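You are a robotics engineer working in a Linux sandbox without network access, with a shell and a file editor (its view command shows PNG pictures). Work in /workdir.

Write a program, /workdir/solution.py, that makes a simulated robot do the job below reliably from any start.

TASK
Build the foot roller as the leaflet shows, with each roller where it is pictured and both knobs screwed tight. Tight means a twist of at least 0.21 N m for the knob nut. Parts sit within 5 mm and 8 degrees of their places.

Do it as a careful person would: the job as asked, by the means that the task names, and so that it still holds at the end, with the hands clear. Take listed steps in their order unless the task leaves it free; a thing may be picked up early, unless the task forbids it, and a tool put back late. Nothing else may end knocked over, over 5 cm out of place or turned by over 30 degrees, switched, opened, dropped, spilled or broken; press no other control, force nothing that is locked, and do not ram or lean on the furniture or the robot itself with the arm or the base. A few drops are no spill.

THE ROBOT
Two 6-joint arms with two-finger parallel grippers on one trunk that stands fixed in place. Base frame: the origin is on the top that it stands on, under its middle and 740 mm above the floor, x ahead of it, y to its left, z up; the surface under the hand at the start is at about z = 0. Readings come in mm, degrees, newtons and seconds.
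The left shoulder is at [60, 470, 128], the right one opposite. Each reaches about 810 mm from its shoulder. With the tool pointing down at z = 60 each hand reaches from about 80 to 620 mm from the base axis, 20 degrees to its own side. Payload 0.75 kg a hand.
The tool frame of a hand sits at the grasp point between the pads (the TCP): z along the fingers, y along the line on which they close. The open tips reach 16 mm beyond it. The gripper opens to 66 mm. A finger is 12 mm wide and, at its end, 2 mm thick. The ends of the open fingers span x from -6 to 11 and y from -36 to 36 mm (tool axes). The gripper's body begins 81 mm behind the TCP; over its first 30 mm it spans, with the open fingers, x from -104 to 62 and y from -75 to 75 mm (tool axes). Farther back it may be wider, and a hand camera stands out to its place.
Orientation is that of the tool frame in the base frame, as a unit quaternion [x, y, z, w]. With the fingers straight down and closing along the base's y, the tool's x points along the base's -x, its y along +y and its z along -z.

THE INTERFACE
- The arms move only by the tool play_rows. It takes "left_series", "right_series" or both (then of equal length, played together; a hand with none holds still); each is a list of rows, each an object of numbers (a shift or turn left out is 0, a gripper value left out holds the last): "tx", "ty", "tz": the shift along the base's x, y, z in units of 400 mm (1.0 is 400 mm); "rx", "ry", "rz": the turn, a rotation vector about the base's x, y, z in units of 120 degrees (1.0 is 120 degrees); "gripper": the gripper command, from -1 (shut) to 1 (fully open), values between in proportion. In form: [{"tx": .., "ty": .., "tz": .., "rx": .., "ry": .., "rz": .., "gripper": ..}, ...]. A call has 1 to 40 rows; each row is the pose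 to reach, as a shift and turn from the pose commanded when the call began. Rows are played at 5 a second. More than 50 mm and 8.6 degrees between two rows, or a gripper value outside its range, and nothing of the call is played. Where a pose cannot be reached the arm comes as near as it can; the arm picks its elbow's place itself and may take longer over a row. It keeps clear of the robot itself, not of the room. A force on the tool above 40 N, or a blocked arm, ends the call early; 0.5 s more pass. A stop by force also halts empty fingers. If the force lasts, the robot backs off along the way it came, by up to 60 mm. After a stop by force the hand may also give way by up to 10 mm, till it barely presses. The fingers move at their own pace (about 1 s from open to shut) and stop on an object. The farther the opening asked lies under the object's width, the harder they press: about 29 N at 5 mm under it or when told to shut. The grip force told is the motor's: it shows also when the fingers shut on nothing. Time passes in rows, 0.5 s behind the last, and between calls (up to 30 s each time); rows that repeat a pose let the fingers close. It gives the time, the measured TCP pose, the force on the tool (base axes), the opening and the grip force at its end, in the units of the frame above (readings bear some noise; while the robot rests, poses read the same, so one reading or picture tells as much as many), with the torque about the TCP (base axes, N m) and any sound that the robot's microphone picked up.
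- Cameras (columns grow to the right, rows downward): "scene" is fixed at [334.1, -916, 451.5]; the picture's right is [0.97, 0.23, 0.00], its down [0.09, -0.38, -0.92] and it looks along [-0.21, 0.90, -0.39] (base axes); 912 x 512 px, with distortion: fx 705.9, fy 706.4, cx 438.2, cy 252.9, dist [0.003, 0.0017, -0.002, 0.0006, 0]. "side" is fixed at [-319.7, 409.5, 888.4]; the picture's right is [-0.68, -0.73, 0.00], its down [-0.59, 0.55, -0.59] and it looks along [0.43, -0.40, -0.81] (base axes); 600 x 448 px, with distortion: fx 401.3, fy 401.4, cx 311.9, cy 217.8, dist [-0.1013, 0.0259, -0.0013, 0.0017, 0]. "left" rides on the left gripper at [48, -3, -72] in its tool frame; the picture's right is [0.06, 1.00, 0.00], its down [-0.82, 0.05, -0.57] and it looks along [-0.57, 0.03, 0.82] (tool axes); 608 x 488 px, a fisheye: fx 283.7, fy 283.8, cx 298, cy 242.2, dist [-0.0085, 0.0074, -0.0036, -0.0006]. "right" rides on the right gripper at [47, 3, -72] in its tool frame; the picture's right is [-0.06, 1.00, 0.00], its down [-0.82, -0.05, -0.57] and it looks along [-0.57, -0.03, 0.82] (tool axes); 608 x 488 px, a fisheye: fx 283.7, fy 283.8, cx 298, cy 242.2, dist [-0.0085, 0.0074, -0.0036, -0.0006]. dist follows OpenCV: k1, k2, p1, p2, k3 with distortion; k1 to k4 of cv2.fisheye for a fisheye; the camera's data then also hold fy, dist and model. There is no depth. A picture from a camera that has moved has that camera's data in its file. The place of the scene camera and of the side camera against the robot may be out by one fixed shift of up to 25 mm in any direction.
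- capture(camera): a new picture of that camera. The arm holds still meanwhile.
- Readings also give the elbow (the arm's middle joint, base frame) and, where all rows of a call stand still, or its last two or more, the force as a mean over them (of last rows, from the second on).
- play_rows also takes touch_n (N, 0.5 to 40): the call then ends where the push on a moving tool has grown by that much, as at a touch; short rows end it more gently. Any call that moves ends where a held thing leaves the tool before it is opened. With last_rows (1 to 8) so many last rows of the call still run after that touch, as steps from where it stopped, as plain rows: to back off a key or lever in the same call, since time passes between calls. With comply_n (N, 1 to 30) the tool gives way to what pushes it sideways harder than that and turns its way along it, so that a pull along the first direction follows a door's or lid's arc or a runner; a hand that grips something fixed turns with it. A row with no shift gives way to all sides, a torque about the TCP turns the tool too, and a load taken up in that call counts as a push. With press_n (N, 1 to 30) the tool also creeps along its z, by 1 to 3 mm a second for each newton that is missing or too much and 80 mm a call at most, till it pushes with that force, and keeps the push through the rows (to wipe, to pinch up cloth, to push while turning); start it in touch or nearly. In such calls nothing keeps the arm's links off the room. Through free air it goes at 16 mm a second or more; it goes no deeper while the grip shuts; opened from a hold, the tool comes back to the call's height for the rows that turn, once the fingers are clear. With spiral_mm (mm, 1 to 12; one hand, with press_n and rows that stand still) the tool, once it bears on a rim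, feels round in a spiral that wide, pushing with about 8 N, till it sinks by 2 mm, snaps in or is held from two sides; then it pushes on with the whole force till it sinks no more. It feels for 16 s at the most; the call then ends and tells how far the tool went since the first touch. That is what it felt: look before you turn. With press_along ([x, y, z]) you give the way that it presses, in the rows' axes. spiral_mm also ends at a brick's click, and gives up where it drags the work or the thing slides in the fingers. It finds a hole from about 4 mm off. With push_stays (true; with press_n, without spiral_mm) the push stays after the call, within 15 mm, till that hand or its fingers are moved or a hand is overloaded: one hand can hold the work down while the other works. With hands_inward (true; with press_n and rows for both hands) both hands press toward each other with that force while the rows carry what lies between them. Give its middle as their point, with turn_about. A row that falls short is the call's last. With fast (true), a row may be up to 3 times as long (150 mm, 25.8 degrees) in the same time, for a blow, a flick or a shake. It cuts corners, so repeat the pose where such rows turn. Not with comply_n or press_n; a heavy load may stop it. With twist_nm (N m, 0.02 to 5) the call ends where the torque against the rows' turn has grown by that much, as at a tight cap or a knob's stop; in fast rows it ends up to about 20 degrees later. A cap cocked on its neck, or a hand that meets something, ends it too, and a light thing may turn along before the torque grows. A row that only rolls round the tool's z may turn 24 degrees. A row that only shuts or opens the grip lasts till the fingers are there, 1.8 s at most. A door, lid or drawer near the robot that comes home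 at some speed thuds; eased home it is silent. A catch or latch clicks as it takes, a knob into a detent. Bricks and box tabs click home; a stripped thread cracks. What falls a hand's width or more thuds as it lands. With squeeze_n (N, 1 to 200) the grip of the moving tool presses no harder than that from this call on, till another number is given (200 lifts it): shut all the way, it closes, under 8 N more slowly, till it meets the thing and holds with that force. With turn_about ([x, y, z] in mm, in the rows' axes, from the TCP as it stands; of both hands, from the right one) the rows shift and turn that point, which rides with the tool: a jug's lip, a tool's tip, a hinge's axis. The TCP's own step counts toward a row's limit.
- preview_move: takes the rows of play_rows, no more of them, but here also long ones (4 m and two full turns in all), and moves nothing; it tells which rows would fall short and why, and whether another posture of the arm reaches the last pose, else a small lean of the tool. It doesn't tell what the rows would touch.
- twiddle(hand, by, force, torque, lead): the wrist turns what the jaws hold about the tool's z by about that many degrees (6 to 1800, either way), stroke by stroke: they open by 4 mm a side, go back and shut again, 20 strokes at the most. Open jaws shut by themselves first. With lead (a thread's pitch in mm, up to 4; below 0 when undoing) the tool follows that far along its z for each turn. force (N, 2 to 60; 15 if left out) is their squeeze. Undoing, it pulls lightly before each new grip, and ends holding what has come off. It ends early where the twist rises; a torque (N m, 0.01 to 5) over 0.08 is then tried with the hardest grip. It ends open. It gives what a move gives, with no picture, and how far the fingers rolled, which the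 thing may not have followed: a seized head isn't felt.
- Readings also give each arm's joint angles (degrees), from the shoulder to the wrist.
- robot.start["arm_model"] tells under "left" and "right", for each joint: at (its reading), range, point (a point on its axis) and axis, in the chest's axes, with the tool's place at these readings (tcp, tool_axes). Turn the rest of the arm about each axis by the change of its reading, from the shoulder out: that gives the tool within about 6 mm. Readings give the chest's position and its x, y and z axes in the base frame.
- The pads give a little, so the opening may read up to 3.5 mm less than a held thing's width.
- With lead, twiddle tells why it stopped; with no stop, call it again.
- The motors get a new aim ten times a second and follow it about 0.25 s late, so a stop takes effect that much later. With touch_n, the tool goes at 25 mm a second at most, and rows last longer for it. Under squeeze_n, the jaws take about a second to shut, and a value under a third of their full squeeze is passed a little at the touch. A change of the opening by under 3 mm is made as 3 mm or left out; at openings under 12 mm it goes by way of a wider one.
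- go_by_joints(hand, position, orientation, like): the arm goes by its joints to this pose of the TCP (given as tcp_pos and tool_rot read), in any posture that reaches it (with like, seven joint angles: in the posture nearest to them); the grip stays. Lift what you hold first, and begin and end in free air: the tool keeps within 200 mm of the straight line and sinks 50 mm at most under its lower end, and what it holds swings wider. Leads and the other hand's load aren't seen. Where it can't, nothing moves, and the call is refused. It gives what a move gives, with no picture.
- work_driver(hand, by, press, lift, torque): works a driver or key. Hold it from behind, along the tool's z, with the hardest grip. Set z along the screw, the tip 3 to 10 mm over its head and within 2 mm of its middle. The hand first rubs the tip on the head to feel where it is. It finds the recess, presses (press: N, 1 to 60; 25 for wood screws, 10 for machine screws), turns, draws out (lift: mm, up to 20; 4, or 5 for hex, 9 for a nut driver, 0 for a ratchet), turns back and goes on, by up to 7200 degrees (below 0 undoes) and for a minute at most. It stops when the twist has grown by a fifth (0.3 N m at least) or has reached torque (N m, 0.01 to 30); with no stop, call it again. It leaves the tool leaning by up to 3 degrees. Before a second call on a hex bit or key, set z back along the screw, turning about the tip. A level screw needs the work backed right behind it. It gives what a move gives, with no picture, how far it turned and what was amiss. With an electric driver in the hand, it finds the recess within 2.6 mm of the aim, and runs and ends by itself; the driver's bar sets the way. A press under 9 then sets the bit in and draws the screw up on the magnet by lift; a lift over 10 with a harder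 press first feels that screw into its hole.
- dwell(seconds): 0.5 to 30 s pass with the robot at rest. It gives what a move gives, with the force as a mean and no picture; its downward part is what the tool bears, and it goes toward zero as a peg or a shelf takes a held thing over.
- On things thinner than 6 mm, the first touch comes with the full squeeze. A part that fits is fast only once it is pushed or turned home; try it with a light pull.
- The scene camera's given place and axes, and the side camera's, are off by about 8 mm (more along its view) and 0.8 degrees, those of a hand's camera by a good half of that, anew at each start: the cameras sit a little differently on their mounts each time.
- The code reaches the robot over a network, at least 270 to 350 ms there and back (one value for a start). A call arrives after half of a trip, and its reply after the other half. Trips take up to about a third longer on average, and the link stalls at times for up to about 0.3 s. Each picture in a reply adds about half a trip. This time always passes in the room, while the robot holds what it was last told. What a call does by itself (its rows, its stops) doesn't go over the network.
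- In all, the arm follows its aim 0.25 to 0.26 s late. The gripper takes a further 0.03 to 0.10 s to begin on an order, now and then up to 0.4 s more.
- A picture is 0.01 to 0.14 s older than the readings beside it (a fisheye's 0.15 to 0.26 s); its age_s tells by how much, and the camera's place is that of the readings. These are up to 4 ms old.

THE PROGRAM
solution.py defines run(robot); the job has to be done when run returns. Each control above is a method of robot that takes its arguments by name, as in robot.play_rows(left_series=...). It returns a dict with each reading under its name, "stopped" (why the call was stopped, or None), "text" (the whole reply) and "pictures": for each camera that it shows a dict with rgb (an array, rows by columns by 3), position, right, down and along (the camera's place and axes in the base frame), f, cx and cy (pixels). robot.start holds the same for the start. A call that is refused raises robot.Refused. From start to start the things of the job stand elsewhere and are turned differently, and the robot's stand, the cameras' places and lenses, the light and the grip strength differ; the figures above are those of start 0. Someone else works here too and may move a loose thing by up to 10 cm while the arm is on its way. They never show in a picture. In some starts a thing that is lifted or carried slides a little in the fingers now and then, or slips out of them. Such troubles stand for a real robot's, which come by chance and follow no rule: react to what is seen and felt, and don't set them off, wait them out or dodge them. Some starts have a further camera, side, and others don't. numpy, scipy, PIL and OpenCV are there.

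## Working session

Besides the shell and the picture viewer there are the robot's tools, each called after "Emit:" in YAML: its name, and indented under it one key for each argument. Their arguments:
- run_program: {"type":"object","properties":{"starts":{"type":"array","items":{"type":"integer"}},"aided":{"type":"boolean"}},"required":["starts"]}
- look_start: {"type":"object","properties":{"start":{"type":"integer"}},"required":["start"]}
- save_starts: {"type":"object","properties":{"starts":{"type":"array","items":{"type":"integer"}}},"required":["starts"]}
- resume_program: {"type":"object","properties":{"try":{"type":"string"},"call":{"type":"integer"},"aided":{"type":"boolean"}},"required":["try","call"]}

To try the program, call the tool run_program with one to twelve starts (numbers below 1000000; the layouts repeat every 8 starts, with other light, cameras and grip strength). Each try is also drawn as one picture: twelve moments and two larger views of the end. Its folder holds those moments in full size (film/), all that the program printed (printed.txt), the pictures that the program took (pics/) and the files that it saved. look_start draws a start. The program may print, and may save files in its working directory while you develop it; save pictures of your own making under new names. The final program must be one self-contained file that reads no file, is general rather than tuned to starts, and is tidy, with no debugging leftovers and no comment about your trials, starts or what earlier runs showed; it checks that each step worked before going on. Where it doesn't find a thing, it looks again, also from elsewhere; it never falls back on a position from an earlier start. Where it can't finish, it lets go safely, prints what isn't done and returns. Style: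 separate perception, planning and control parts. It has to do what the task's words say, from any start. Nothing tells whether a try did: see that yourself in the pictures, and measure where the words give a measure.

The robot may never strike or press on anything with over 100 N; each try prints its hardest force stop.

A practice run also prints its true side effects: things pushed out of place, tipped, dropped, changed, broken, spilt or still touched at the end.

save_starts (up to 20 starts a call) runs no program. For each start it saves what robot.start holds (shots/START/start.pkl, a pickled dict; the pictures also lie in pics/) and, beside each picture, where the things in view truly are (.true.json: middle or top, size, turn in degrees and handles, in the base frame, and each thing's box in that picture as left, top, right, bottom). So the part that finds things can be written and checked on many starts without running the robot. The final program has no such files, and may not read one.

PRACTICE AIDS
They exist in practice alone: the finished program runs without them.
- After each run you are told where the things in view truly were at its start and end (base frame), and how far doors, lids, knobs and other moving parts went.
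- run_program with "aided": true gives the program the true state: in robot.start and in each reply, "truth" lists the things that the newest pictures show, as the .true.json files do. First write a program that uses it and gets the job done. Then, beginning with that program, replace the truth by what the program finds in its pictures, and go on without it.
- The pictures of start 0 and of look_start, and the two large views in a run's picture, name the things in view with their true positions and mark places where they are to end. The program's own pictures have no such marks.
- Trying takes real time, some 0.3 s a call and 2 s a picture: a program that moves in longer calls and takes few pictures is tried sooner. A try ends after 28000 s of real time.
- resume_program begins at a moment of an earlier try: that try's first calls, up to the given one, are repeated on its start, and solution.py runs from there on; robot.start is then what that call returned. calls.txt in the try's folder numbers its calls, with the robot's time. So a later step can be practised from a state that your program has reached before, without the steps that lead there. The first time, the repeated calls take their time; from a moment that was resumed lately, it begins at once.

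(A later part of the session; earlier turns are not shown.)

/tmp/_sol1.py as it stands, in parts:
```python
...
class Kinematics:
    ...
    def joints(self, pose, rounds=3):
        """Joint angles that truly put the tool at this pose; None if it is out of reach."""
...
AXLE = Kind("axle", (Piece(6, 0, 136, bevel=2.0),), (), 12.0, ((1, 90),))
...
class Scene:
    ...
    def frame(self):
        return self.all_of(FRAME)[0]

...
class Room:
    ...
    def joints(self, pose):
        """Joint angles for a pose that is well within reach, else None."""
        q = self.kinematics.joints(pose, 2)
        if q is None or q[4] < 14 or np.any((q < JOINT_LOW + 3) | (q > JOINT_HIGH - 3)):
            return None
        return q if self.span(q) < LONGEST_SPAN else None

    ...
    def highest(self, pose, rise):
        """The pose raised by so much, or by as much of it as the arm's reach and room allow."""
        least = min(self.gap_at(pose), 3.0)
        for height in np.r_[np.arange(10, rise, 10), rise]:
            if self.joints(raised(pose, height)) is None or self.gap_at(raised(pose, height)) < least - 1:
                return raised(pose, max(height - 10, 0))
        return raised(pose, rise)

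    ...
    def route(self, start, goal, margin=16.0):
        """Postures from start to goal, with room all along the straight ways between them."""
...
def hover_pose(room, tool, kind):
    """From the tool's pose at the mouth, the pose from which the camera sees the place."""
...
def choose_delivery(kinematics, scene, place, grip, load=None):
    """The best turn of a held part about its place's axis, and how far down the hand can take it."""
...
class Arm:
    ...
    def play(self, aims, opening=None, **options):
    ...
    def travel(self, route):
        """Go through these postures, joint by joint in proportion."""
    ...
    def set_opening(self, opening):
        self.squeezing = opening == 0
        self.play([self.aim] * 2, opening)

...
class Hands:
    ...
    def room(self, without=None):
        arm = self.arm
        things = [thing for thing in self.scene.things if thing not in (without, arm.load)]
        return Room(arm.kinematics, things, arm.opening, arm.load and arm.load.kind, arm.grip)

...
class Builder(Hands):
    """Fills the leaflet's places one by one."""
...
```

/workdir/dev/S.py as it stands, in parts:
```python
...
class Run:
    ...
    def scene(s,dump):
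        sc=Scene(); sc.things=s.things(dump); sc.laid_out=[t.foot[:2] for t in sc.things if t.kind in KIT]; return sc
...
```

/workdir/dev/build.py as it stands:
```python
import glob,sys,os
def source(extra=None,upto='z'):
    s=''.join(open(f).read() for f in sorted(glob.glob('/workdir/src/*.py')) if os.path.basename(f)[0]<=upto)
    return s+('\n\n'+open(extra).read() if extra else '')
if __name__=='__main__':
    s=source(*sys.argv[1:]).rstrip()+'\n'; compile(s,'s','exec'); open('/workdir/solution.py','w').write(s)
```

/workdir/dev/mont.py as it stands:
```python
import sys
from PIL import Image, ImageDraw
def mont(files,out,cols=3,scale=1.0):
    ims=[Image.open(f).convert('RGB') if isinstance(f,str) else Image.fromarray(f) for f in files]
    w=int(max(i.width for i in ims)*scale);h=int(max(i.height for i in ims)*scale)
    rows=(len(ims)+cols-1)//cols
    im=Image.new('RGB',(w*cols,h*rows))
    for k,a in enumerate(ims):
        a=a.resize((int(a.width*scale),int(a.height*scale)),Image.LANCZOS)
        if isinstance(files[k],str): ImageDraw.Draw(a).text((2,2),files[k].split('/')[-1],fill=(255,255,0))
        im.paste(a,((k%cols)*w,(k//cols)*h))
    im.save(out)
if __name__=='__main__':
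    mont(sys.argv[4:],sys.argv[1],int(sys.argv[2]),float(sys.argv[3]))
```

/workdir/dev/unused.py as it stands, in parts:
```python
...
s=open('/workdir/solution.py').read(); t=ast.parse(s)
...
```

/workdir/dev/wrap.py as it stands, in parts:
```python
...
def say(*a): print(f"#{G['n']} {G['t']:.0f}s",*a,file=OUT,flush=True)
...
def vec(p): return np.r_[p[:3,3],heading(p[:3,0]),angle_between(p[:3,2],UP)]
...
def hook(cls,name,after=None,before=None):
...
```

```bash
cd /workdir/dev; cp wrap.py wrap4.py; cat >> wrap4.py <<'E'
hook(Builder,'make_room',before=lambda s,parts:say(' MAKE_ROOM',vec(s.scene.frame.pose)),after=lambda s,r,b,parts:say(' MADE_ROOM',r,vec(s.scene.frame.pose)))
hook(Builder,'clear_drop_sites',before=lambda s,p:say(' CLEAR_DROP',[vec(t.pose) for t in s.scene.dropped]))
def _letgo(s,p):
    if p is s.places[1] and 'letgo' not in G:
        G['letgo']=1; arm=s.arm; r=np.random.default_rng(int(abs(s.kinematics[0].errors).sum()*1000))
        d=choose_delivery(arm.kinematics,s.scene,p,arm.grip,arm.load); room=s.room()
        goal=room.joints(room.highest(hover_pose(room,d.pose,AXLE),115)); route=room.route(arm.q,goal)
        fine=np.concatenate([np.linspace(a,b,25) for a,b in zip(route,route[1:])]); k=int(len(fine)*r.uniform(0.35,0.9))
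        arm.travel(list(fine[:k:6])+[fine[k]])
        say('LETGO',vec(arm.load.pose))
        arm.play([arm.aim]*2,24); arm.set_opening(0)
hook(Builder,'approach',before=_letgo)
_c2=Builder.complete
def _complete(s,p):
    if p.kind is not AXLE: say('END axles',[q.done for q in s.places[:3]]); raise SystemExit
    _c2(s,p)
Builder.complete=_complete
E
python3 build.py wrap4.py; python3 unused.py
```

```text
undefined []
never loaded []
attrs never read ['worth']
unused local _look ['b', 's']
unused local _move ['b', 'r']
unused local before ['vs']
unused local after ['s']
```

Emit:
run_program:
  starts: [320,321,322,323,324,325,326,327]
  aided: true

```text
start 320: the program ran to its end; ended at 1563 s after 576 calls; force stops 0; side effects: none; picture: runs/042_start320/film.png
truly, at the start (base frame, mm): roller frame middle [173.0, -23.0, 82.0], turned -96.0 degrees; axle middle [246.0, 236.0, 73.0], turned -93.0 degrees; axle middle [243.0, 190.0, 73.0], turned -93.0 degrees; axle middle [241.0, 144.0, 73.0], turned -93.0 degrees; ribbed roller middle [10.0, 141.0, 14.0], turned -88.0 degrees; knobbed roller middle [-3.0, -111.0, 14.0], turned -110.0 degrees; knobbed roller middle [82.0, -229.0, 14.0], turned -119.0 degrees; ribbed roller middle [102.0, 240.0, 14.0], turned -54.0 degrees; ribbed roller middle [170.0, 184.0, 14.0], turned -79.0 degrees; knobbed roller middle [92.0, -164.0, 14.0], turned -81.0 degrees; knobbed roller middle [166.0, -262.0, 14.0], turned -77.0 degrees; ribbed roller middle [164.0, 285.0, 14.0], turned -89.0 degrees; long roller middle [43.0, 339.0, 27.0], turned -101.0 degrees; long roller middle [114.0, -348.0, 27.0], turned -71.0 degrees; top cheek middle [232.0, -293.0, 10.0], turned -92.0 degrees; knob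 nut middle [85.0, 124.0, 13.0], turned -99.0 degrees
truly, at the end (base frame, mm): roller frame middle [173.0, -23.0, 82.0], turned -96.0 degrees; axle middle [182.0, -24.0, 73.0], turned -127.0 degrees; axle middle [271.0, 69.0, 27.0], turned -80.0 degrees; axle middle [177.0, -75.0, 73.0], turned -96.0 degrees; ribbed roller middle [10.0, 141.0, 14.0], turned -88.0 degrees; knobbed roller middle [-3.0, -111.0, 14.0], turned -110.0 degrees; knobbed roller middle [82.0, -229.0, 14.0], turned -119.0 degrees; ribbed roller middle [102.0, 240.0, 14.0], turned -54.0 degrees; ribbed roller middle [170.0, 184.0, 14.0], turned -79.0 degrees; knobbed roller middle [92.0, -164.0, 14.0], turned -81.0 degrees; knobbed roller middle [154.0, -250.0, 14.0], turned -61.0 degrees; ribbed roller middle [164.0, 285.0, 14.0], turned -89.0 degrees; long roller middle [43.0, 339.0, 27.0], turned -101.0 degrees; long roller middle [114.0, -348.0, 27.0], turned -71.0 degrees; top cheek middle [232.0, -293.0, 10.0], turned -92.0 degrees; knob nut middle [85.0, 124.0, 13.0], turned -99.0 degrees
middle axle: the axle slipped out of the fingers
left axle: no axle can be fetched
left axle: no axle can be fetched
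left axle: no axle can be fetched
left axle: no axle can be fetched
left axle: no axle can be fetched
left axle: no axle can be fetched
left axle: no axle can be fetched
left axle: no axle can be fetched
Not done: left axle, ribbed roller of step 3, long roller of step 3, knobbed roller of step 3, knobbed roller of step 4, ribbed roller of step 4, ribbed roller of step 5, long roller of step 5, knobbed roller of step 5, knobbed roller of step 6, ribbed roller of step 6, top cheek, left knob nut, right knob nut

start 321: the program ran to its end; ended at 680 s after 289 calls; force stops 0; side effects: none; picture: runs/042_start321/film.png
truly, at the start (base frame, mm): roller frame middle [189.0, 16.0, 82.0], turned -87.0 degrees; axle middle [238.0, 339.0, 73.0], turned -98.0 degrees; axle middle [232.0, 294.0, 73.0], turned -98.0 degrees; axle middle [226.0, 248.0, 73.0], turned -98.0 degrees; ribbed roller middle [78.0, 128.0, 14.0], turned -73.0 degrees; knobbed roller middle [-2.0, -149.0, 14.0], turned -118.0 degrees; knobbed roller middle [35.0, -233.0, 14.0], turned -58.0 degrees; ribbed roller middle [-8.0, 230.0, 14.0], turned -88.0 degrees; ribbed roller middle [262.0, 82.0, 14.0], turned -77.0 degrees; knobbed roller middle [94.0, -118.0, 14.0], turned -103.0 degrees; knobbed roller middle [145.0, -241.0, 14.0], turned -78.0 degrees; ribbed roller middle [75.0, 195.0, 14.0], turned -129.0 degrees; long roller middle [140.0, 319.0, 27.0], turned -57.0 degrees; long roller middle [169.0, -348.0, 27.0], turned -63.0 degrees; top cheek middle [273.0, -295.0, 10.0], turned -109.0 degrees; knob nut middle [113.0, -35.0, 13.0], turned -118.0 degrees
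truly, at the end (base frame, mm): roller frame middle [189.0, 16.0, 82.0], turned -87.0 degrees; axle middle [195.0, 69.0, 73.0], turned 109.0 degrees; axle middle [198.0, 17.0, 73.0], turned -117.0 degrees; axle middle [200.0, -35.0, 73.0], turned -87.0 degrees; ribbed roller middle [78.0, 128.0, 14.0], turned -73.0 degrees; knobbed roller middle [-2.0, -149.0, 14.0], turned -118.0 degrees; knobbed roller middle [35.0, -233.0, 14.0], turned -58.0 degrees; ribbed roller middle [-8.0, 230.0, 14.0], turned -88.0 degrees; ribbed roller middle [256.0, 73.0, 14.0], turned -72.0 degrees; knobbed roller middle [94.0, -118.0, 14.0], turned -103.0 degrees; knobbed roller middle [145.0, -241.0, 14.0], turned -78.0 degrees; ribbed roller middle [75.0, 195.0, 14.0], turned -129.0 degrees; long roller middle [140.0, 319.0, 27.0], turned -57.0 degrees; long roller middle [169.0, -348.0, 27.0], turned -63.0 degrees; top cheek middle [273.0, -295.0, 10.0], turned -109.0 degrees; knob nut middle [224.0, -202.0, 13.0], turned -76.0 degrees
middle axle: the axle slipped out of the fingers
left axle: the axle is not where it was

start 322: the program ran to its end; ended at 1607 s after 577 calls; force stops 0; side effects: none; picture: runs/042_start322/film.png
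truly, at the start (base frame, mm): roller frame middle [165.0, -18.0, 82.0], turned 97.0 degrees; axle middle [71.0, -320.0, 73.0], turned 92.0 degrees; axle middle [70.0, -274.0, 73.0], turned 92.0 degrees; axle middle [69.0, -228.0, 73.0], turned 92.0 degrees; ribbed roller middle [256.0, -167.0, 14.0], turned 70.0 degrees; knobbed roller middle [289.0, 87.0, 14.0], turned 93.0 degrees; knobbed roller middle [223.0, 136.0, 14.0], turned 97.0 degrees; ribbed roller middle [270.0, -236.0, 14.0], turned 69.0 degrees; ribbed roller middle [3.0, -165.0, 14.0], turned 82.0 degrees; knobbed roller middle [145.0, 189.0, 14.0], turned 95.0 degrees; knobbed roller middle [171.0, 262.0, 14.0], turned 99.0 degrees; ribbed roller middle [181.0, -266.0, 14.0], turned 110.0 degrees; long roller middle [150.0, -343.0, 27.0], turned 81.0 degrees; long roller middle [176.0, 360.0, 27.0], turned 108.0 degrees; top cheek middle [52.0, 199.0, 10.0], turned 102.0 degrees; knob nut middle [243.0, -98.0, 13.0], turned 113.0 degrees
truly, at the end (base frame, mm): roller frame middle [165.0, -18.0, 82.0], turned 97.0 degrees; axle middle [150.0, 32.0, 73.0], turned 96.0 degrees; axle middle [102.0, -144.0, 68.0], turned 62.0 degrees; axle middle [157.0, -19.0, 73.0], turned 66.0 degrees; ribbed roller middle [256.0, -167.0, 14.0], turned 70.0 degrees; knobbed roller middle [289.0, 87.0, 14.0], turned 93.0 degrees; knobbed roller middle [223.0, 136.0, 14.0], turned 97.0 degrees; ribbed roller middle [270.0, -236.0, 14.0], turned 69.0 degrees; ribbed roller middle [3.0, -165.0, 14.0], turned 82.0 degrees; knobbed roller middle [145.0, 189.0, 14.0], turned 95.0 degrees; knobbed roller middle [171.0, 262.0, 14.0], turned 99.0 degrees; ribbed roller middle [181.0, -266.0, 14.0], turned 110.0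 degrees; long roller middle [150.0, -343.0, 27.0], turned 81.0 degrees; long roller middle [176.0, 360.0, 27.0], turned 108.0 degrees; top cheek middle [52.0, 199.0, 10.0], turned 102.0 degrees; knob nut middle [270.0, -51.0, 13.0], turned 45.0 degrees
middle axle: the axle slipped out of the fingers
left axle: no axle can be fetched
left axle: no axle can be fetched
left axle: no axle can be fetched
left axle: no axle can be fetched
left axle: no axle can be fetched
left axle: no axle can be fetched
left axle: no axle can be fetched
left axle: no axle can be fetched
Not done: left axle, ribbed roller of step 3, long roller of step 3, knobbed roller of step 3, knobbed roller of step 4, ribbed roller of step 4, ribbed roller of step 5, long roller of step 5, knobbed roller of step 5, knobbed roller of step 6, ribbed roller of step 6, top cheek, left knob nut, right knob nut

start 323: the program ran to its end; ended at 1574 s after 598 calls; force stops 0; side effects: none; picture: runs/042_start323/film.png
truly, at the start (base frame, mm): roller frame middle [158.0, 7.0, 82.0], turned -111.0 degrees; axle middle [365.0, 258.0, 73.0], turned -120.0 degrees; axle middle [342.0, 218.0, 73.0], turned -120.0 degrees; axle middle [319.0, 178.0, 73.0], turned -120.0 degrees; ribbed roller middle [58.0, 176.0, 14.0], turned -101.0 degrees; knobbed roller middle [26.0, -177.0, 14.0], turned -77.0 degrees; knobbed roller middle [104.0, -277.0, 14.0], turned -89.0 degrees; ribbed roller middle [84.0, 286.0, 14.0], turned -92.0 degrees; ribbed roller middle [232.0, 171.0, 14.0], turned -84.0 degrees; knobbed roller middle [93.0, -185.0, 14.0], turned -115.0 degrees; knobbed roller middle [166.0, -213.0, 14.0], turned -90.0 degrees; ribbed roller middle [146.0, 269.0, 14.0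], turned -122.0 degrees; long roller middle [221.0, 367.0, 27.0], turned -57.0 degrees; long roller middle [71.0, -347.0, 27.0], turned -86.0 degrees; top cheek middle [263.0, -290.0, 10.0], turned -97.0 degrees; knob nut middle [52.0, 96.0, 13.0], turned -72.0 degrees
truly, at the end (base frame, mm): roller frame middle [158.0, 7.0, 82.0], turned -111.0 degrees; axle middle [148.0, -44.0, 73.0], turned -140.0 degrees; axle middle [274.0, 92.0, 68.0], turned -100.0 degrees; axle middle [166.0, 4.0, 73.0], turned -156.0 degrees; ribbed roller middle [58.0, 176.0, 14.0], turned -101.0 degrees; knobbed roller middle [26.0, -177.0, 14.0], turned -77.0 degrees; knobbed roller middle [104.0, -277.0, 14.0], turned -89.0 degrees; ribbed roller middle [84.0, 286.0, 14.0], turned -92.0 degrees; ribbed roller middle [226.0, 273.0, 14.0], turned -86.0 degrees; knobbed roller middle [93.0, -185.0, 14.0], turned -115.0 degrees; knobbed roller middle [166.0, -213.0, 14.0], turned -90.0 degrees; ribbed roller middle [146.0, 269.0, 14.0], turned -122.0 degrees; long roller middle [221.0, 367.0, 27.0], turned -57.0 degrees; long roller middle [71.0, -347.0, 27.0], turned -86.0 degrees; top cheek middle [263.0, -290.0, 10.0], turned -97.0 degrees; knob nut middle [52.0, 96.0, 13.0], turned -72.0 degrees
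middle axle: the axle slipped out of the fingers
left axle: no axle can be fetched
left axle: no axle can be fetched
left axle: no axle can be fetched
left axle: no axle can be fetched
left axle: no axle can be fetched
left axle: no axle can be fetched
left axle: no axle can be fetched
left axle: no axle can be fetched
Not done: left axle, ribbed roller of step 3, long roller of step 3, knobbed roller of step 3, knobbed roller of step 4, ribbed roller of step 4, ribbed roller of step 5, long roller of step 5, knobbed roller of step 5, knobbed roller of step 6, ribbed roller of step 6, top cheek, left knob nut, right knob nut

start 324: the program ran to its end; ended at 641 s after 271 calls; force stops 0; side effects: none; picture: runs/042_start324/film.png
truly, at the start (base frame, mm): roller frame middle [188.0, 21.0, 82.0], turned -86.0 degrees; axle middle [363.0, 259.0, 73.0], turned -126.0 degrees; axle middle [337.0, 222.0, 73.0], turned -126.0 degrees; axle middle [310.0, 184.0, 73.0], turned -126.0 degrees; ribbed roller middle [26.0, 184.0, 14.0], turned -68.0 degrees; knobbed roller middle [87.0, -109.0, 14.0], turned -105.0 degrees; knobbed roller middle [63.0, -186.0, 14.0], turned -123.0 degrees; ribbed roller middle [30.0, 258.0, 14.0], turned -78.0 degrees; ribbed roller middle [295.0, 55.0, 14.0], turned -59.0 degrees; knobbed roller middle [151.0, -177.0, 14.0], turned -102.0 degrees; knobbed roller middle [157.0, -253.0, 14.0], turned -69.0 degrees; ribbed roller middle [214.0, 207.0, 14.0], turned -103.0 degrees; long roller middle [157.0, 360.0, 27.0], turned -119.0 degrees; long roller middle [149.0, -368.0, 27.0], turned -104.0 degrees; top cheek middle [231.0, -260.0, 10.0], turned -94.0 degrees; knob nut middle [73.0, 116.0, 13.0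], turned -59.0 degrees
truly, at the end (base frame, mm): roller frame middle [188.0, 21.0, 82.0], turned -87.0 degrees; axle middle [200.0, -30.0, 73.0], turned -128.0 degrees; axle middle [194.0, 73.0, 73.0], turned 74.0 degrees; axle middle [197.0, 21.0, 73.0], turned -147.0 degrees; ribbed roller middle [26.0, 184.0, 14.0], turned -68.0 degrees; knobbed roller middle [87.0, -109.0, 14.0], turned -105.0 degrees; knobbed roller middle [63.0, -186.0, 14.0], turned -123.0 degrees; ribbed roller middle [30.0, 258.0, 14.0], turned -78.0 degrees; ribbed roller middle [289.0, 43.0, 14.0], turned -55.0 degrees; knobbed roller middle [151.0, -177.0, 14.0], turned -102.0 degrees; knobbed roller middle [157.0, -253.0, 14.0], turned -69.0 degrees; ribbed roller middle [214.0, 207.0, 14.0], turned -103.0 degrees; long roller middle [157.0, 360.0, 27.0], turned -119.0 degrees; long roller middle [149.0, -368.0, 27.0], turned -104.0 degrees; top cheek middle [231.0, -260.0, 10.0], turned -94.0 degrees; knob nut middle [73.0, 116.0, 13.0], turned -59.0 degrees
middle axle: the axle slipped out of the fingers
left axle: the axle is not where it was

start 325: the program ran to its end; ended at 1622 s after 589 calls; force stops 0; side effects: none; picture: runs/042_start325/film.png
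truly, at the start (base frame, mm): roller frame middle [170.0, -9.0, 82.0], turned 100.0 degrees; axle middle [-20.0, -223.0, 73.0], turned 78.0 degrees; axle middle [-11.0, -178.0, 73.0], turned 78.0 degrees; axle middle [-1.0, -133.0, 73.0], turned 78.0 degrees; ribbed roller middle [252.0, -128.0, 14.0], turned 68.0 degrees; knobbed roller middle [235.0, 187.0, 14.0], turned 76.0 degrees; knobbed roller middle [331.0, 193.0, 14.0], turned 122.0 degrees; ribbed roller middle [204.0, -226.0, 14.0], turned 104.0 degrees; ribbed roller middle [69.0, -107.0, 14.0], turned 71.0 degrees; knobbed roller middle [152.0, 159.0, 14.0], turned 90.0 degrees; knobbed roller middle [139.0, 232.0, 14.0], turned 114.0 degrees; ribbed roller middle [81.0, -271.0, 14.0], turned 94.0 degrees; long roller middle [261.0, -329.0, 27.0], turned 60.0 degrees; long roller middle [236.0, 313.0, 27.0], turned 62.0 degrees; top cheek middle [-2.0, 230.0, 10.0], turned 75.0 degrees; knob nut middle [282.0, -63.0, 13.0], turned 129.0 degrees
truly, at the end (base frame, mm): roller frame middle [206.0, -80.0, 82.0], turned 59.0 degrees; axle middle [225.0, -31.0, 73.0], turned 10.0 degrees; axle middle [125.0, -31.0, 68.0], turned 30.0 degrees; axle middle [198.0, -76.0, 73.0], turned 12.0 degrees; ribbed roller middle [252.0, -128.0, 14.0], turned 68.0 degrees; knobbed roller middle [235.0, 187.0, 14.0], turned 76.0 degrees; knobbed roller middle [331.0, 193.0, 14.0], turned 122.0 degrees; ribbed roller middle [204.0, -226.0, 14.0], turned 104.0 degrees; ribbed roller middle [125.0, -200.0, 14.0], turned 100.0 degrees; knobbed roller middle [152.0, 159.0, 14.0], turned 90.0 degrees; knobbed roller middle [139.0, 232.0, 14.0], turned 114.0 degrees; ribbed roller middle [81.0, -271.0, 14.0], turned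 94.0 degrees; long roller middle [261.0, -329.0, 27.0], turned 60.0 degrees; long roller middle [236.0, 313.0, 27.0], turned 62.0 degrees; top cheek middle [-2.0, 230.0, 10.0], turned 75.0 degrees; knob nut middle [151.0, 73.0, 13.0], turned 74.0 degrees
middle axle: the axle slipped out of the fingers
left axle: no axle can be fetched
left axle: no axle can be fetched
left axle: the axle is not where it was
left axle: no axle can be fetched
left axle: no axle can be fetched
left axle: no axle can be fetched
left axle: no axle can be fetched
left axle: no axle can be fetched
Not done: left axle, ribbed roller of step 3, long roller of step 3, knobbed roller of step 3, knobbed roller of step 4, ribbed roller of step 4, ribbed roller of step 5, long roller of step 5, knobbed roller of step 5, knobbed roller of step 6, ribbed roller of step 6, top cheek, left knob nut, right knob nut

start 326: the program ran to its end; ended at 1479 s after 557 calls; force stops 0; side effects: none; picture: runs/042_start326/film.png
truly, at the start (base frame, mm): roller frame middle [183.0, 72.0, 82.0], turned -91.0 degrees; axle middle [267.0, 389.0, 73.0], turned -91.0 degrees; axle middle [266.0, 343.0, 73.0], turned -91.0 degrees; axle middle [266.0, 297.0, 73.0], turned -91.0 degrees; ribbed roller middle [-22.0, 168.0, 14.0], turned -113.0 degrees; knobbed roller middle [100.0, 23.0, 14.0], turned -58.0 degrees; knobbed roller middle [91.0, -107.0, 14.0], turned -122.0 degrees; ribbed roller middle [76.0, 345.0, 14.0], turned -110.0 degrees; ribbed roller middle [163.0, 231.0, 14.0], turned -107.0 degrees; knobbed roller middle [175.0, -93.0, 14.0], turned -83.0 degrees; knobbed roller middle [166.0, -174.0, 14.0], turned -103.0 degrees; ribbed roller middle [185.0, 296.0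, 14.0], turned -68.0 degrees; long roller middle [234.0, 458.0, 27.0], turned -113.0 degrees; long roller middle [58.0, -243.0, 27.0], turned -70.0 degrees; top cheek middle [262.0, -185.0, 10.0], turned -86.0 degrees; knob nut middle [58.0, 155.0, 13.0], turned -108.0 degrees
truly, at the end (base frame, mm): roller frame middle [183.0, 72.0, 82.0], turned -91.0 degrees; axle middle [244.0, 141.0, 68.0], turned -92.0 degrees; axle middle [192.0, 72.0, 73.0], turned -136.0 degrees; axle middle [191.0, 20.0, 73.0], turned -90.0 degrees; ribbed roller middle [-22.0, 168.0, 14.0], turned -113.0 degrees; knobbed roller middle [100.0, 23.0, 14.0], turned -58.0 degrees; knobbed roller middle [91.0, -107.0, 14.0], turned -122.0 degrees; ribbed roller middle [76.0, 345.0, 14.0], turned -110.0 degrees; ribbed roller middle [163.0, 231.0, 14.0], turned -107.0 degrees; knobbed roller middle [175.0, -93.0, 14.0], turned -83.0 degrees; knobbed roller middle [166.0, -174.0, 14.0], turned -103.0 degrees; ribbed roller middle [185.0, 296.0, 14.0], turned -68.0 degrees; long roller middle [234.0, 458.0, 27.0], turned -113.0 degrees; long roller middle [58.0, -243.0, 27.0], turned -70.0 degrees; top cheek middle [262.0, -185.0, 10.0], turned -86.0 degrees; knob nut middle [58.0, 155.0, 13.0], turned -108.0 degrees
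middle axle: the axle slipped out of the fingers
left axle: no axle can be fetched
left axle: no axle can be fetched
left axle: no axle can be fetched
left axle: no axle can be fetched
left axle: no axle can be fetched
left axle: no axle can be fetched
left axle: no axle can be fetched
left axle: no axle can be fetched
Not done: left axle, ribbed roller of step 3, long roller of step 3, knobbed roller of step 3, knobbed roller of step 4, ribbed roller of step 4, ribbed roller of step 5, long roller of step 5, knobbed roller of step 5, knobbed roller of step 6, ribbed roller of step 6, top cheek, left knob nut, right knob nut

start 327: the program ran to its end; ended at 662 s after 269 calls; force stops 0; side effects: none; picture: runs/042_start327/film.png
truly, at the start (base frame, mm): roller frame middle [194.0, 5.0, 82.0], turned -92.0 degrees; axle middle [286.0, 194.0, 73.0], turned -89.0 degrees; axle middle [287.0, 148.0, 73.0], turned -89.0 degrees; axle middle [288.0, 102.0, 73.0], turned -89.0 degrees; ribbed roller middle [34.0, 199.0, 14.0], turned -93.0 degrees; knobbed roller middle [49.0, -114.0, 14.0], turned -53.0 degrees; knobbed roller middle [51.0, -253.0, 14.0], turned -112.0 degrees; ribbed roller middle [64.0, 278.0, 14.0], turned -74.0 degrees; ribbed roller middle [112.0, 155.0, 14.0], turned -79.0 degrees; knobbed roller middle [289.0, -62.0, 14.0], turned -72.0 degrees; knobbed roller middle [158.0, -214.0, 14.0], turned -70.0 degrees; ribbed roller middle [177.0, 229.0, 14.0], turned -107.0 degrees; long roller middle [250.0, 354.0, 27.0], turned -93.0 degrees; long roller middle [70.0, -322.0, 27.0], turned -64.0 degrees; top cheek middle [248.0, -280.0, 10.0], turned -94.0 degrees; knob nut middle [27.0, 92.0, 13.0], turned -84.0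 degrees
truly, at the end (base frame, mm): roller frame middle [194.0, 5.0, 82.0], turned -91.0 degrees; axle middle [203.0, 5.0, 73.0], turned -114.0 degrees; axle middle [204.0, 57.0, 73.0], turned 38.0 degrees; axle middle [201.0, -47.0, 73.0], turned -91.0 degrees; ribbed roller middle [34.0, 199.0, 14.0], turned -93.0 degrees; knobbed roller middle [49.0, -114.0, 14.0], turned -53.0 degrees; knobbed roller middle [51.0, -253.0, 14.0], turned -112.0 degrees; ribbed roller middle [64.0, 278.0, 14.0], turned -74.0 degrees; ribbed roller middle [112.0, 155.0, 14.0], turned -79.0 degrees; knobbed roller middle [289.0, -62.0, 14.0], turned -72.0 degrees; knobbed roller middle [158.0, -214.0, 14.0], turned -70.0 degrees; ribbed roller middle [177.0, 229.0, 14.0], turned -107.0 degrees; long roller middle [250.0, 354.0, 27.0], turned -93.0 degrees; long roller middle [70.0, -322.0, 27.0], turned -64.0 degrees; top cheek middle [248.0, -280.0, 10.0], turned -94.0 degrees; knob nut middle [27.0, 92.0, 13.0], turned -84.0 degrees
middle axle: the axle slipped out of the fingers
left axle: the axle slipped out of the fingers
left axle: the axle is not where it was
```

```bash
cd /workdir/runs; for s in 320 321 324 325 327; do echo == $s; grep -h "TROUBLE\|LETGO\|CRASH\|END\|LOSE\|FAIL\|PUT_DOWN\|PUSH\|leant\|STOCK \[(\|ROOM\|CLEAR_DROP" 042_start$s/out.txt | cut -c1-230 | head -24; done; cd ../dev; python3 - <<'E'
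import cv2,glob,numpy as np
from mont import mont
ims=[]
for s in (320,322,323,325,326,327):
    f=sorted(glob.glob(f'/workdir/runs/042_start{s}/film/*'))
    print(s,len(f),f[-3:])
E
```

```text
== 320
#96 226s LETGO [227.0  62.1 196.7 -80.6   0.4]
#98 230s TROUBLE the axle slipped out of the fingers
#112 262s    track_seated axle FAIL 0.26/209 [239.9 143.3   4.3  86.0   0.0] d [ 0.1 -0.0 -0.0] err[-31.1  74.3  45.3] ttilt 71 tyaw -80
#112 262s    track_seated axle FAIL 0.26/205 [243.1 189.2   4.3  86.0   0.0] d [-0.3 -0.1 -0.1] err[ -2.9 -46.8  -0.7] ttilt 0 tyaw -93
#128 310s    track_seated axle FAIL 0.26/214 [239.9 143.3   4.3  86.0   0.0] d [0.1 0.1 0.0] err[-31.1  74.3  45.3] ttilt 71 tyaw -80
#128 310s    track_seated axle FAIL 0.26/210 [243.1 189.2   4.3  86.0   0.0] d [ 0.4  0.0 -0.0] err[ -2.9 -46.8  -0.7] ttilt 0 tyaw -93
#155 390s    track_seated axle FAIL 0.26/214 [239.9 143.3   4.3  86.0   0.0] d [0.1 0.1 0.0] err[-31.1  74.3  45.3] ttilt 71 tyaw -80
#155 390s    track_seated axle FAIL 0.26/210 [243.1 189.2   4.3  86.0   0.0] d [ 0.4  0.0 -0.0] err[ -2.9 -46.8  -0.7] ttilt 0 tyaw -93
#155 390s   STOCK [('axle', array([ 255.5, -223.4,   -2.3,  -92.6,   90.0]), 'err[  75.4 -216.4  -75.3] ttilt 0 tyaw -96')] missing []
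#193 472s  PUT_DOWN
#200 487s  MAKE_ROOM [171.2 -22.0   1.7 -96.4   0.0]
#200 487s  MADE_ROOM False [171.2 -22.0   1.7 -96.4   0.0]
#200 487s TROUBLE no axle can be fetched
#216 534s    track_seated axle FAIL 0.19/39 [240.6 141.9   2.8  85.9   0.0] d [-0.0  0.0 -0.0] err[-30.4  72.9  43.8] ttilt 71 tyaw -80
#216 534s    track_seated axle FAIL 0.16/29 [243.9 187.8   2.8  85.9   0.0] d [-0.1  0.0  0.0] err[-27.1 118.8  43.8] ttilt 71 tyaw -80
#216 534s    track_seated axle FAIL 0.15/36 [247.2 233.7   2.8  85.9   0.0] d [ 0.1 -0.0 -0.0] err[-23.8 164.7  43.8] ttilt 71 tyaw -80
#231 575s    track_seated axle FAIL 0.25/225 [240.6 141.9   2.8  85.9   0.0] d [-0.2  0.0 -0.0] err[-30.4  72.9  43.8] ttilt 71 tyaw -80
#231 575s    track_seated axle FAIL 0.23/203 [243.9 187.8   2.8  85.9   0.0] d [-0.1 -0.1  0.0] err[-27.1 118.8  43.8] ttilt 71 tyaw -80
#231 575s    track_seated axle FAIL 0.20/150 [247.2 233.7   2.8  85.9   0.0] d [-0.0 -0.0 -0.0] err[-23.8 164.7  43.8] ttilt 71 tyaw -80
#257 652s    track_seated axle FAIL 0.25/209 [240.6 141.9   2.8  85.9   0.0] d [0.0 0.0 0.0] err[-30.4  72.9  43.8] ttilt 71 tyaw -80
#257 652s    track_seated axle FAIL 0.24/234 [243.9 187.8   2.8  85.9   0.0] d [-0.3  0.0 -0.0] err[-27.1 118.8  43.8] ttilt 71 tyaw -80
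#257 652s    track_seated axle FAIL 0.24/233 [247.2 233.7   2.8  85.9   0.0] d [-0.3  0.2  0.0] err[-23.8 164.7  43.8] ttilt 71 tyaw -80
#257 652s   STOCK [('axle', array([ 255.4, -223.9,   -2.8,  -92.4,   90.0]), 'err[  75.5 -216.9  -75.8] ttilt 0 tyaw -96')] missing []
#257 652s  MAKE_ROOM [171.2 -22.0   1.7 -96.4   0.0]
== 321
#67 181s  PUT_DOWN
#87 229s  PUT_DOWN
#131 320s LETGO [251.4 115.2 207.8 -61.9   0.1]
#133 323s TROUBLE the axle slipped out of the fingers
#148 366s    track_seated axle FAIL 0.30/254 [228.3 250.1   2.5  82.8   0.0] d [-0.3  0.1 -0.0] err[ -3.7 -43.9  -2.5] ttilt 0 tyaw -97
#148 366s    track_seated axle FAIL 0.18/152 [239.9 341.3   2.5  82.8   0.0] d [-0.0 -0.0 -0.0] err[ 7.9 47.3 -2.5] ttilt 0 tyaw -97
#148 366s   STOCK [('axle', array([374.6,   5.8,   7.3, 138.8,  90.0]), 'err[ 41.5 -31.4   1.3] ttilt 90 tyaw -133')] missing []
#193 456s  PUT_DOWN
#204 486s    track axle FAIL 0.36/93 [ 27.6 175.5   0.0 -91.2   0.0] d [-3.9  0.6  0.0] err[-3.4 55.5 62.0] ttilt 90 tyaw 5
#204 486s TROUBLE the axle is not where it was
#217 522s    track_seated axle FAIL 0.25/194 [228.4 251.1   2.6  82.9   0.0] d [ 0.0 -0.3  0.0] err[ 30.4 234.1  -2.4] ttilt 0 tyaw -117
#217 522s    track_seated axle FAIL 0.21/168 [234.1 296.8   2.6  82.9   0.0] d [-0.1  0.1  0.0] err[203.1 176.8  64.6] ttilt 90 tyaw 5
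#217 522s    track_seated axle FAIL 0.21/173 [239.8 342.4   2.6  82.9   0.0] d [ 0.1 -0.0 -0.0] err[208.8 222.4  64.6] ttilt 90 tyaw 5
#217 522s   STOCK [('axle', array([39.4, 56.2,  7.5, 95.2, 90.0]), 'err[2.3 3.9 1.5] ttilt 90 tyaw 5')] missing []
#230 554s  PUT_DOWN
#251 600s  PUT_DOWN
#289 680s END axles [True, True, True]
== 324
#67 176s  PUT_DOWN
#115 277s LETGO [270.6  99.9 188.6 -69.0   0.6]
#117 280s TROUBLE the axle slipped out of the fingers
#132 316s    track_seated axle FAIL 0.29/113 [332.2 222.8   4.0  55.0   0.0] d [0.1 0.0 0.0] err[22.2 36.8 -1.0] ttilt 0 tyaw -124
#132 316s    track_seated axle FAIL 0.19/133 [358.5 260.5   4.0  55.0   0.0] d [-0.0 -0.1  0.0] err[48.5 74.5 -1.0] ttilt 0 tyaw -124
#132 316s   STOCK [('axle', array([336.8,  45.3,   5.7, 146.9,  90.0]), 'err[-0.2  3.4 -0.3] ttilt 90 tyaw 57')] missing []
#169 397s  PUT_DOWN
#189 442s  PUT_DOWN
#199 469s    track axle FAIL 0.16/81 [102.1 224.2   0.0 -75.0   0.0] d [-0.6 -0.8  0.0] err[ -4.9 -71.8  62.0] ttilt 90 tyaw -5
#199 469s    track_seated axle FAIL 0.00/0 [305.6 186.7   4.0  56.5   0.0] d [0.0 0.0 0.0] err[108.6 165.7  -1.0] ttilt 0 tyaw -147
#199 469s    track_seated axle FAIL 0.17/65 [331.0 225.1   4.0  56.5   0.0] d [ 0.0 -0.0 -0.0] err[224.0 -70.9  66.0] ttilt 90 tyaw -5
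#199 469s    track_seated axle FAIL 0.00/0 [356.4 263.4   4.0  56.5   0.0] d [0.0 0.0 0.0] err[249.4 -32.6  66.0] ttilt 90 tyaw -5
#199 469s   LOSE axle [102.1 224.2   0.0 -75.0   0.0]
#199 469s TROUBLE the axle is not where it was
#212 506s    track_seated axle FAIL 0.24/147 [305.6 186.7   4.0  56.5   0.0] d [-0.1  0.0 -0.0] err[108.6 165.7  -1.0] ttilt 0 tyaw -147
#212 506s    track_seated axle FAIL 0.20/91 [331.0 225.1   4.0  56.5   0.0] d [ 0.0 -0.0  0.0] err[224.0 -70.9  66.0] ttilt 90 tyaw -5
#212 506s    track_seated axle FAIL 0.18/45 [356.4 263.4   4.0  56.5   0.0] d [ 0.1 -0.0  0.0] err[249.4 -32.6  66.0] ttilt 90 tyaw -5
#227 549s    track_seated axle FAIL 0.23/225 [305.6 186.7   4.0  56.5   0.0] d [ 0.1 -0.2  0.0] err[108.6 165.7  -1.0] ttilt 0 tyaw -147
#227 549s    track_seated axle FAIL 0.20/237 [331.0 225.1   4.0  56.5   0.0] d [-0.0  0.2 -0.0] err[224.0 -70.9  66.0] ttilt 90 tyaw -5
#227 549s    track_seated axle FAIL 0.19/231 [356.4 263.4   4.0  56.5   0.0] d [-0.1 -0.3  0.0] err[249.4 -32.6  66.0] ttilt 90 tyaw -5
#227 549s   STOCK [('axle', array([104.7, 232.4,   7.3,  84.9,  90.0]), 'err[3.8 4.2 1.3] ttilt 90 tyaw -5')] missing []
#240 574s  PUT_DOWN
#271 641s END axles [True, True, True]
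== 325
#100 241s LETGO [122.2 -28.5 189.5  89.2   0.2]
#102 244s TROUBLE the axle slipped out of the fingers
#105 247s    track_seated axle FAIL 0.20/33 [161.2  -7.4   6.6 100.4   0.0] d [ 0.0  0.0 -0.0] err[36.2 23.6  6.6] ttilt 0 tyaw 30
#107 252s    track_seated axle FAIL 0.26/55 [161.7  -7.7   6.4 100.2   0.0] d [-0.1 -0.1 -0.0] err[36.7 23.3  6.4] ttilt 0 tyaw 30
#109 261s    track_seated axle FAIL 0.32/56 [161.6  -7.3   6.9  99.4   0.0] d [-0.1  0.2  0.0] err[36.6 23.7  6.9] ttilt 0 tyaw 30
#121 296s    track_seated axle FAIL 0.15/37 [ -19.4 -219.9    5.2   78.0    0.0] d [0.0 0.0 0.0] err[-18.4 -87.9   0.2] ttilt 0 tyaw 78
#121 296s    track_seated axle FAIL 0.18/136 [  -9.9 -174.9    5.2   78.0    0.0] d [-0.1  0.0 -0.0] err[ -8.9 -42.9   0.2] ttilt 0 tyaw 78
#136 342s    track_seated axle FAIL 0.15/37 [ -19.4 -219.9    5.2   78.0    0.0] d [0.0 0.0 0.0] err[-18.4 -87.9   0.2] ttilt 0 tyaw 78
#136 342s    track_seated axle FAIL 0.19/231 [  -9.9 -174.9    5.2   78.0    0.0] d [ 0.0  0.1 -0.0] err[ -8.9 -42.9   0.2] ttilt 0 tyaw 78
#163 420s    track_seated axle FAIL 0.17/122 [ -19.4 -219.9    5.2   78.0    0.0] d [0.2 0.1 0.0] err[-18.4 -87.9   0.2] ttilt 0 tyaw 78
#163 420s    track_seated axle FAIL 0.19/215 [  -9.9 -174.9    5.2   78.0    0.0] d [ 0.1  0.2 -0.0] err[ -8.9 -42.9   0.2] ttilt 0 tyaw 78
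#167 435s    track_seated axle FAIL 0.00/0 [ -19.4 -219.9    5.2   78.0    0.0] d [0.0 0.0 0.0] err[-18.4 -87.9   0.2] ttilt 0 tyaw 78
#167 435s    track_seated axle FAIL 0.25/73 [  -9.9 -174.9    5.2   78.0    0.0] d [ 0.2  0.0 -0.0] err[ -8.9 -42.9   0.2] ttilt 0 tyaw 78
#189 477s  MAKE_ROOM [169.7  -6.0   1.4 100.1   0.0]
#189 477s  MADE_ROOM False [169.7  -6.0   1.4 100.1   0.0]
#189 477s TROUBLE no axle can be fetched
#191 480s    track_seated axle FAIL 0.21/57 [170.2 -58.6   6.4 100.1   0.0] d [0.1 0.1 0.0] err[  9.2 -47.6   1.4] ttilt 0 tyaw 55
#193 486s    track_seated axle FAIL 0.24/58 [170.3 -58.6   6.3 100.1   0.0] d [ 0.1 -0.2  0.0] err[  9.3 -47.6   1.3] ttilt 0 tyaw 55
#195 495s    track_seated axle FAIL 0.20/56 [169.9 -58.9   6.4 100.0   0.0] d [-0.1  0.1  0.0] err[  8.9 -47.9   1.4] ttilt 0 tyaw 55
#207 532s    track_seated axle FAIL 0.15/37 [ -18.6 -218.3    4.8   78.3    0.0] d [ 0.0 -0.0 -0.0] err[-143.6 -187.3    4.8] ttilt 0 tyaw 30
#207 532s    track_seated axle FAIL 0.18/125 [  -9.2 -173.2    4.8   78.3    0.0] d [0.1 0.2 0.0] err[-134.2 -142.2    4.8] ttilt 0 tyaw 30
#207 532s    track_seated axle FAIL 0.26/152 [   0.1 -128.2    4.8   78.3    0.0] d [ 0.0  0.1 -0.0] err[-124.9  -97.2    4.8] ttilt 0 tyaw 30
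#222 578s    track_seated axle FAIL 0.28/77 [ -18.6 -218.3    4.8   78.3    0.0] d [-0.0 -0.1 -0.0] err[-143.6 -187.3    4.8] ttilt 0 tyaw 30
#222 578s    track_seated axle FAIL 0.19/234 [  -9.2 -173.2    4.8   78.3    0.0] d [-0.1  0.1 -0.0] err[-134.2 -142.2    4.8] ttilt 0 tyaw 30
== 327
#94 228s LETGO [235.7  30.1 185.1 -76.2   0.2]
#96 231s TROUBLE the axle slipped out of the fingers
#99 234s    track_seated axle FAIL 0.32/30 [210.4   3.9   5.8 -91.7   0.0] d [-0.0 -0.1 -0.0] err[ 9.4 50.9  0.8] ttilt 0 tyaw -92
#101 239s    track_seated axle FAIL 0.31/55 [209.9   3.7   5.9 -91.5   0.0] d [ 0.1  0.0 -0.0] err[ 8.9 50.7  0.9] ttilt 0 tyaw -92
#103 246s    track_seated axle FAIL 0.23/55 [210.1   4.0   6.0 -91.3   0.0] d [ 0.1 -0.2 -0.0] err[ 9.1 51.0  1.0] ttilt 0 tyaw -92
#115 280s    track_seated axle FAIL 0.22/190 [293.9 101.9   4.5  91.2   0.0] d [ 0.0 -0.2 -0.0] err[ 57.9 -13.1  66.5] ttilt 90 tyaw 6
#115 280s    track_seated axle FAIL 0.26/176 [293.0 147.8   4.5  91.2   0.0] d [-0.2  0.1  0.0] err[  6.0 -47.2  -0.5] ttilt 0 tyaw -85
#115 280s   STOCK [('axle', array([250.5,  48.3,   7.9,  96.0,  90.0]), 'err[7.5 1.0 1.9] ttilt 90 tyaw 6')] missing []
#154 363s TROUBLE the axle slipped out of the fingers
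#171 417s    track_seated axle FAIL 0.30/180 [301.5 102.1   3.5  94.7   0.0] d [-0.1 -0.3 -0.0] err[ 62.5 -13.9  65.5] ttilt 90 tyaw 6
#171 417s    track_seated axle FAIL 0.27/156 [297.7 148.0   3.5  94.7   0.0] d [0.1 0.2 0.0] err[58.7 32.0 65.5] ttilt 90 tyaw 6
#171 417s    track_seated axle FAIL 0.25/140 [293.9 193.8   3.5  94.7   0.0] d [ 0.3 -0.1  0.0] err[54.9 77.8 65.5] ttilt 90 tyaw 6
#186 457s    track_seated axle FAIL 0.27/228 [301.5 102.1   3.5  94.7   0.0] d [-0.2 -0.4 -0.0] err[ 62.5 -13.9  65.5] ttilt 90 tyaw 6
#186 457s    track_seated axle FAIL 0.29/245 [297.7 148.0   3.5  94.7   0.0] d [-0.1  0.1  0.1] err[58.7 32.0 65.5] ttilt 90 tyaw 6
#186 457s    track_seated axle FAIL 0.24/220 [293.9 193.8   3.5  94.7   0.0] d [ 0.2 -0.1 -0.0] err[54.9 77.8 65.5] ttilt 90 tyaw 6
#186 457s   STOCK [('axle', array([254.4,  49.7,   7.7,  96.8,  90.0]), 'err[7.3 1.2 1.7] ttilt 90 tyaw 6')] missing []
#199 488s  PUT_DOWN
#210 520s    track axle FAIL 0.21/79 [202.9 298.6   0.0 -45.0   0.0] d [-2.6  0.6 -0.0] err[  5.9 -74.4  62.0] ttilt 90 tyaw -7
#210 520s    track_seated axle FAIL 0.00/0 [301.5 102.1   3.5  94.7   0.0] d [0.0 0.0 0.0] err[98.5 97.1 -1.5] ttilt 0 tyaw -114
#210 520s    track_seated axle FAIL 0.19/61 [297.7 148.0   3.5  94.7   0.0] d [0.0 0.1 0.0] err[ 94.7 143.0  -1.5] ttilt 0 tyaw -114
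#210 520s    track_seated axle FAIL 0.24/64 [293.9 193.8   3.5  94.7   0.0] d [ 0.0 -0.0 -0.0] err[ 90.9 188.8  -1.5] ttilt 0 tyaw -114
#210 520s   STOCK [('axle', array([197.8, 304.5,   5.7,  83.5,  90.0]), 'err[ 8.4 -0.9 -0.3] ttilt 90 tyaw -7')] missing []
#210 520s   LOSE axle [202.9 298.6   0.0 -45.0   0.0]
#210 520s TROUBLE the axle is not where it was
320 12 ['/workdir/runs/042_start320/film/09_1097s.png', '/workdir/runs/042_start320/film/10_1287s.png', '/workdir/runs/042_start320/film/11_1563s.png']
322 12 ['/workdir/runs/042_start322/film/09_1161s.png', '/workdir/runs/042_start322/film/10_1363s.png', '/workdir/runs/042_start322/film/11_1607s.png']
323 12 ['/workdir/runs/042_start323/film/09_1107s.png', '/workdir/runs/042_start323/film/10_1300s.png', '/workdir/runs/042_start323/film/11_1574s.png']
325 12 ['/workdir/runs/042_start325/film/09_1162s.png', '/workdir/runs/042_start325/film/10_1438s.png', '/workdir/runs/042_start325/film/11_1622s.png']
326 12 ['/workdir/runs/042_start326/film/09_1042s.png', '/workdir/runs/042_start326/film/10_1298s.png', '/workdir/runs/042_start326/film/11_1479s.png']
327 12 ['/workdir/runs/042_start327/film/09_412s.png', '/workdir/runs/042_start327/film/10_543s.png', '/workdir/runs/042_start327/film/11_662s.png']
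```

```bash
cd /workdir/runs; for s in 325 320 322 323 326; do echo == $s; grep -h "LETGO\|LOSE\|PUT_DOWN\|PUSH\|leant\|STOCK \[(\|MADE_ROOM True\|close_on\|track axle" 042_start$s/out.txt | sed -n '/LETGO/,$p' | cut -c1-200 | head -16; done; cd ../dev; python3 - <<'E'
import cv2,glob,numpy as np
from mont import mont
ims=[]
for s in (320,322,323,325,326,327):
    im=cv2.imread(f'/workdir/runs/042_start{s}/film.png')[620:980,0:640,::-1].copy(); cv2.putText(im,str(s),(10,30),0,1,(255,0,0),2); ims.append(im)
mont(ims,'/tmp/a.png',2)
E
```

```text
== 325
#100 241s LETGO [122.2 -28.5 189.5  89.2   0.2]
#163 420s  close_on axle right [  -0.9 -130.8  117.2  -71.9  164.8] cost 0.0
#261 706s   STOCK [('axle', array([ 219.3, -221.2,    5.4,  116.5,   90.0]), 'err[  63.9 -129.4  -62.6] ttilt 0 tyaw 30')] missing []
#261 706s  close_on axle right [ 183.8 -150.1   18.8  116.5  142.0] cost 6.3
#264 718s    track axle FAIL 0.19/70 [158.6 -99.5   5.4 -80.9  90.0] d [ 0.6 -3.4 -0.0] err[  63.9 -129.4  -62.6] ttilt 0 tyaw 30
#265 721s  close_on ribbed roller right [  70.1 -104.8   22.9 -120.0  168.0] cost 0.1
#275 746s  PUT_DOWN
#400 1097s   STOCK [('axle', array([122.7, -19.6,   5.5, 131.5,  90.0]), 'err[-47.4  62.3 -62.5] ttilt 0 tyaw 30')] missing []
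#412 1136s  MADE_ROOM True [188.2 -23.2   2.1  83.9   0.0]
#424 1172s  MADE_ROOM True [196.5 -58.6   1.9  74.9   0.0]
#437 1212s  MADE_ROOM True [207.4 -77.8   2.2  58.8   0.0]
#489 1345s  close_on knob nut left [253.3  58.0  23.1  52.5 164.0] cost 0.9
#504 1385s  PUT_DOWN
#511 1402s  close_on knob nut right [282.8 -59.7  23.2 -34.8 156.0] cost 2.6
#522 1433s  PUT_DOWN
== 320
#96 226s LETGO [227.0  62.1 196.7 -80.6   0.4]
#155 390s   STOCK [('axle', array([ 255.5, -223.4,   -2.3,  -92.6,   90.0]), 'err[  75.4 -216.4  -75.3] ttilt 0 tyaw -96')] missing []
#155 390s  close_on axle left [246.1 235.4 116.3 131.0 164.8] cost 0.0
#181 443s  close_on knobbed roller right [ 161.6 -261.4   21.6 -135.0  168.0] cost 0.1
#193 472s  PUT_DOWN
#257 652s   STOCK [('axle', array([ 255.4, -223.9,   -2.8,  -92.4,   90.0]), 'err[  75.5 -216.9  -75.8] ttilt 0 tyaw -96')] missing []
#311 813s   STOCK [('axle', array([ 255.4, -222.0,   -2.4,  -92.5,   90.0]), 'err[  75.5 -214.9  -75.4] ttilt 0 tyaw -96')] missing []
#416 1104s   STOCK [('axle', array([ 255.4, -223.4,   -2.1,  -92.4,   90.0]), 'err[  75.5 -216.3  -75.1] ttilt 0 tyaw -96')] missing []
#521 1395s   STOCK [('axle', array([ 255.4, -226.0,   -2.2,  -92.4,   90.0]), 'err[  75.5 -218.9  -75.2] ttilt 0 tyaw -96')] missing []
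== 322
#113 282s LETGO [ 107.4 -142.2  213.2   71.4    0.2]
#172 454s  close_on axle right [  74.0 -227.6  116.3  -88.8  164.8] cost 0.0
== 323
#118 258s LETGO [274.8  95.1 187.4 -70.5   0.6]
#176 415s  close_on axle left [320.6 181.0 115.5 135.4 165.0] cost 0.0
#313 790s  close_on ribbed roller left [233.7 173.7  21.9 120.0 168.0] cost 0.0
#324 814s  PUT_DOWN
== 326
#93 218s LETGO [246.5 137.2 195.1 -66.2   0.3]
#151 379s  close_on axle left [269.3 340.4 116.6 148.6 165.0] cost 0.0
```

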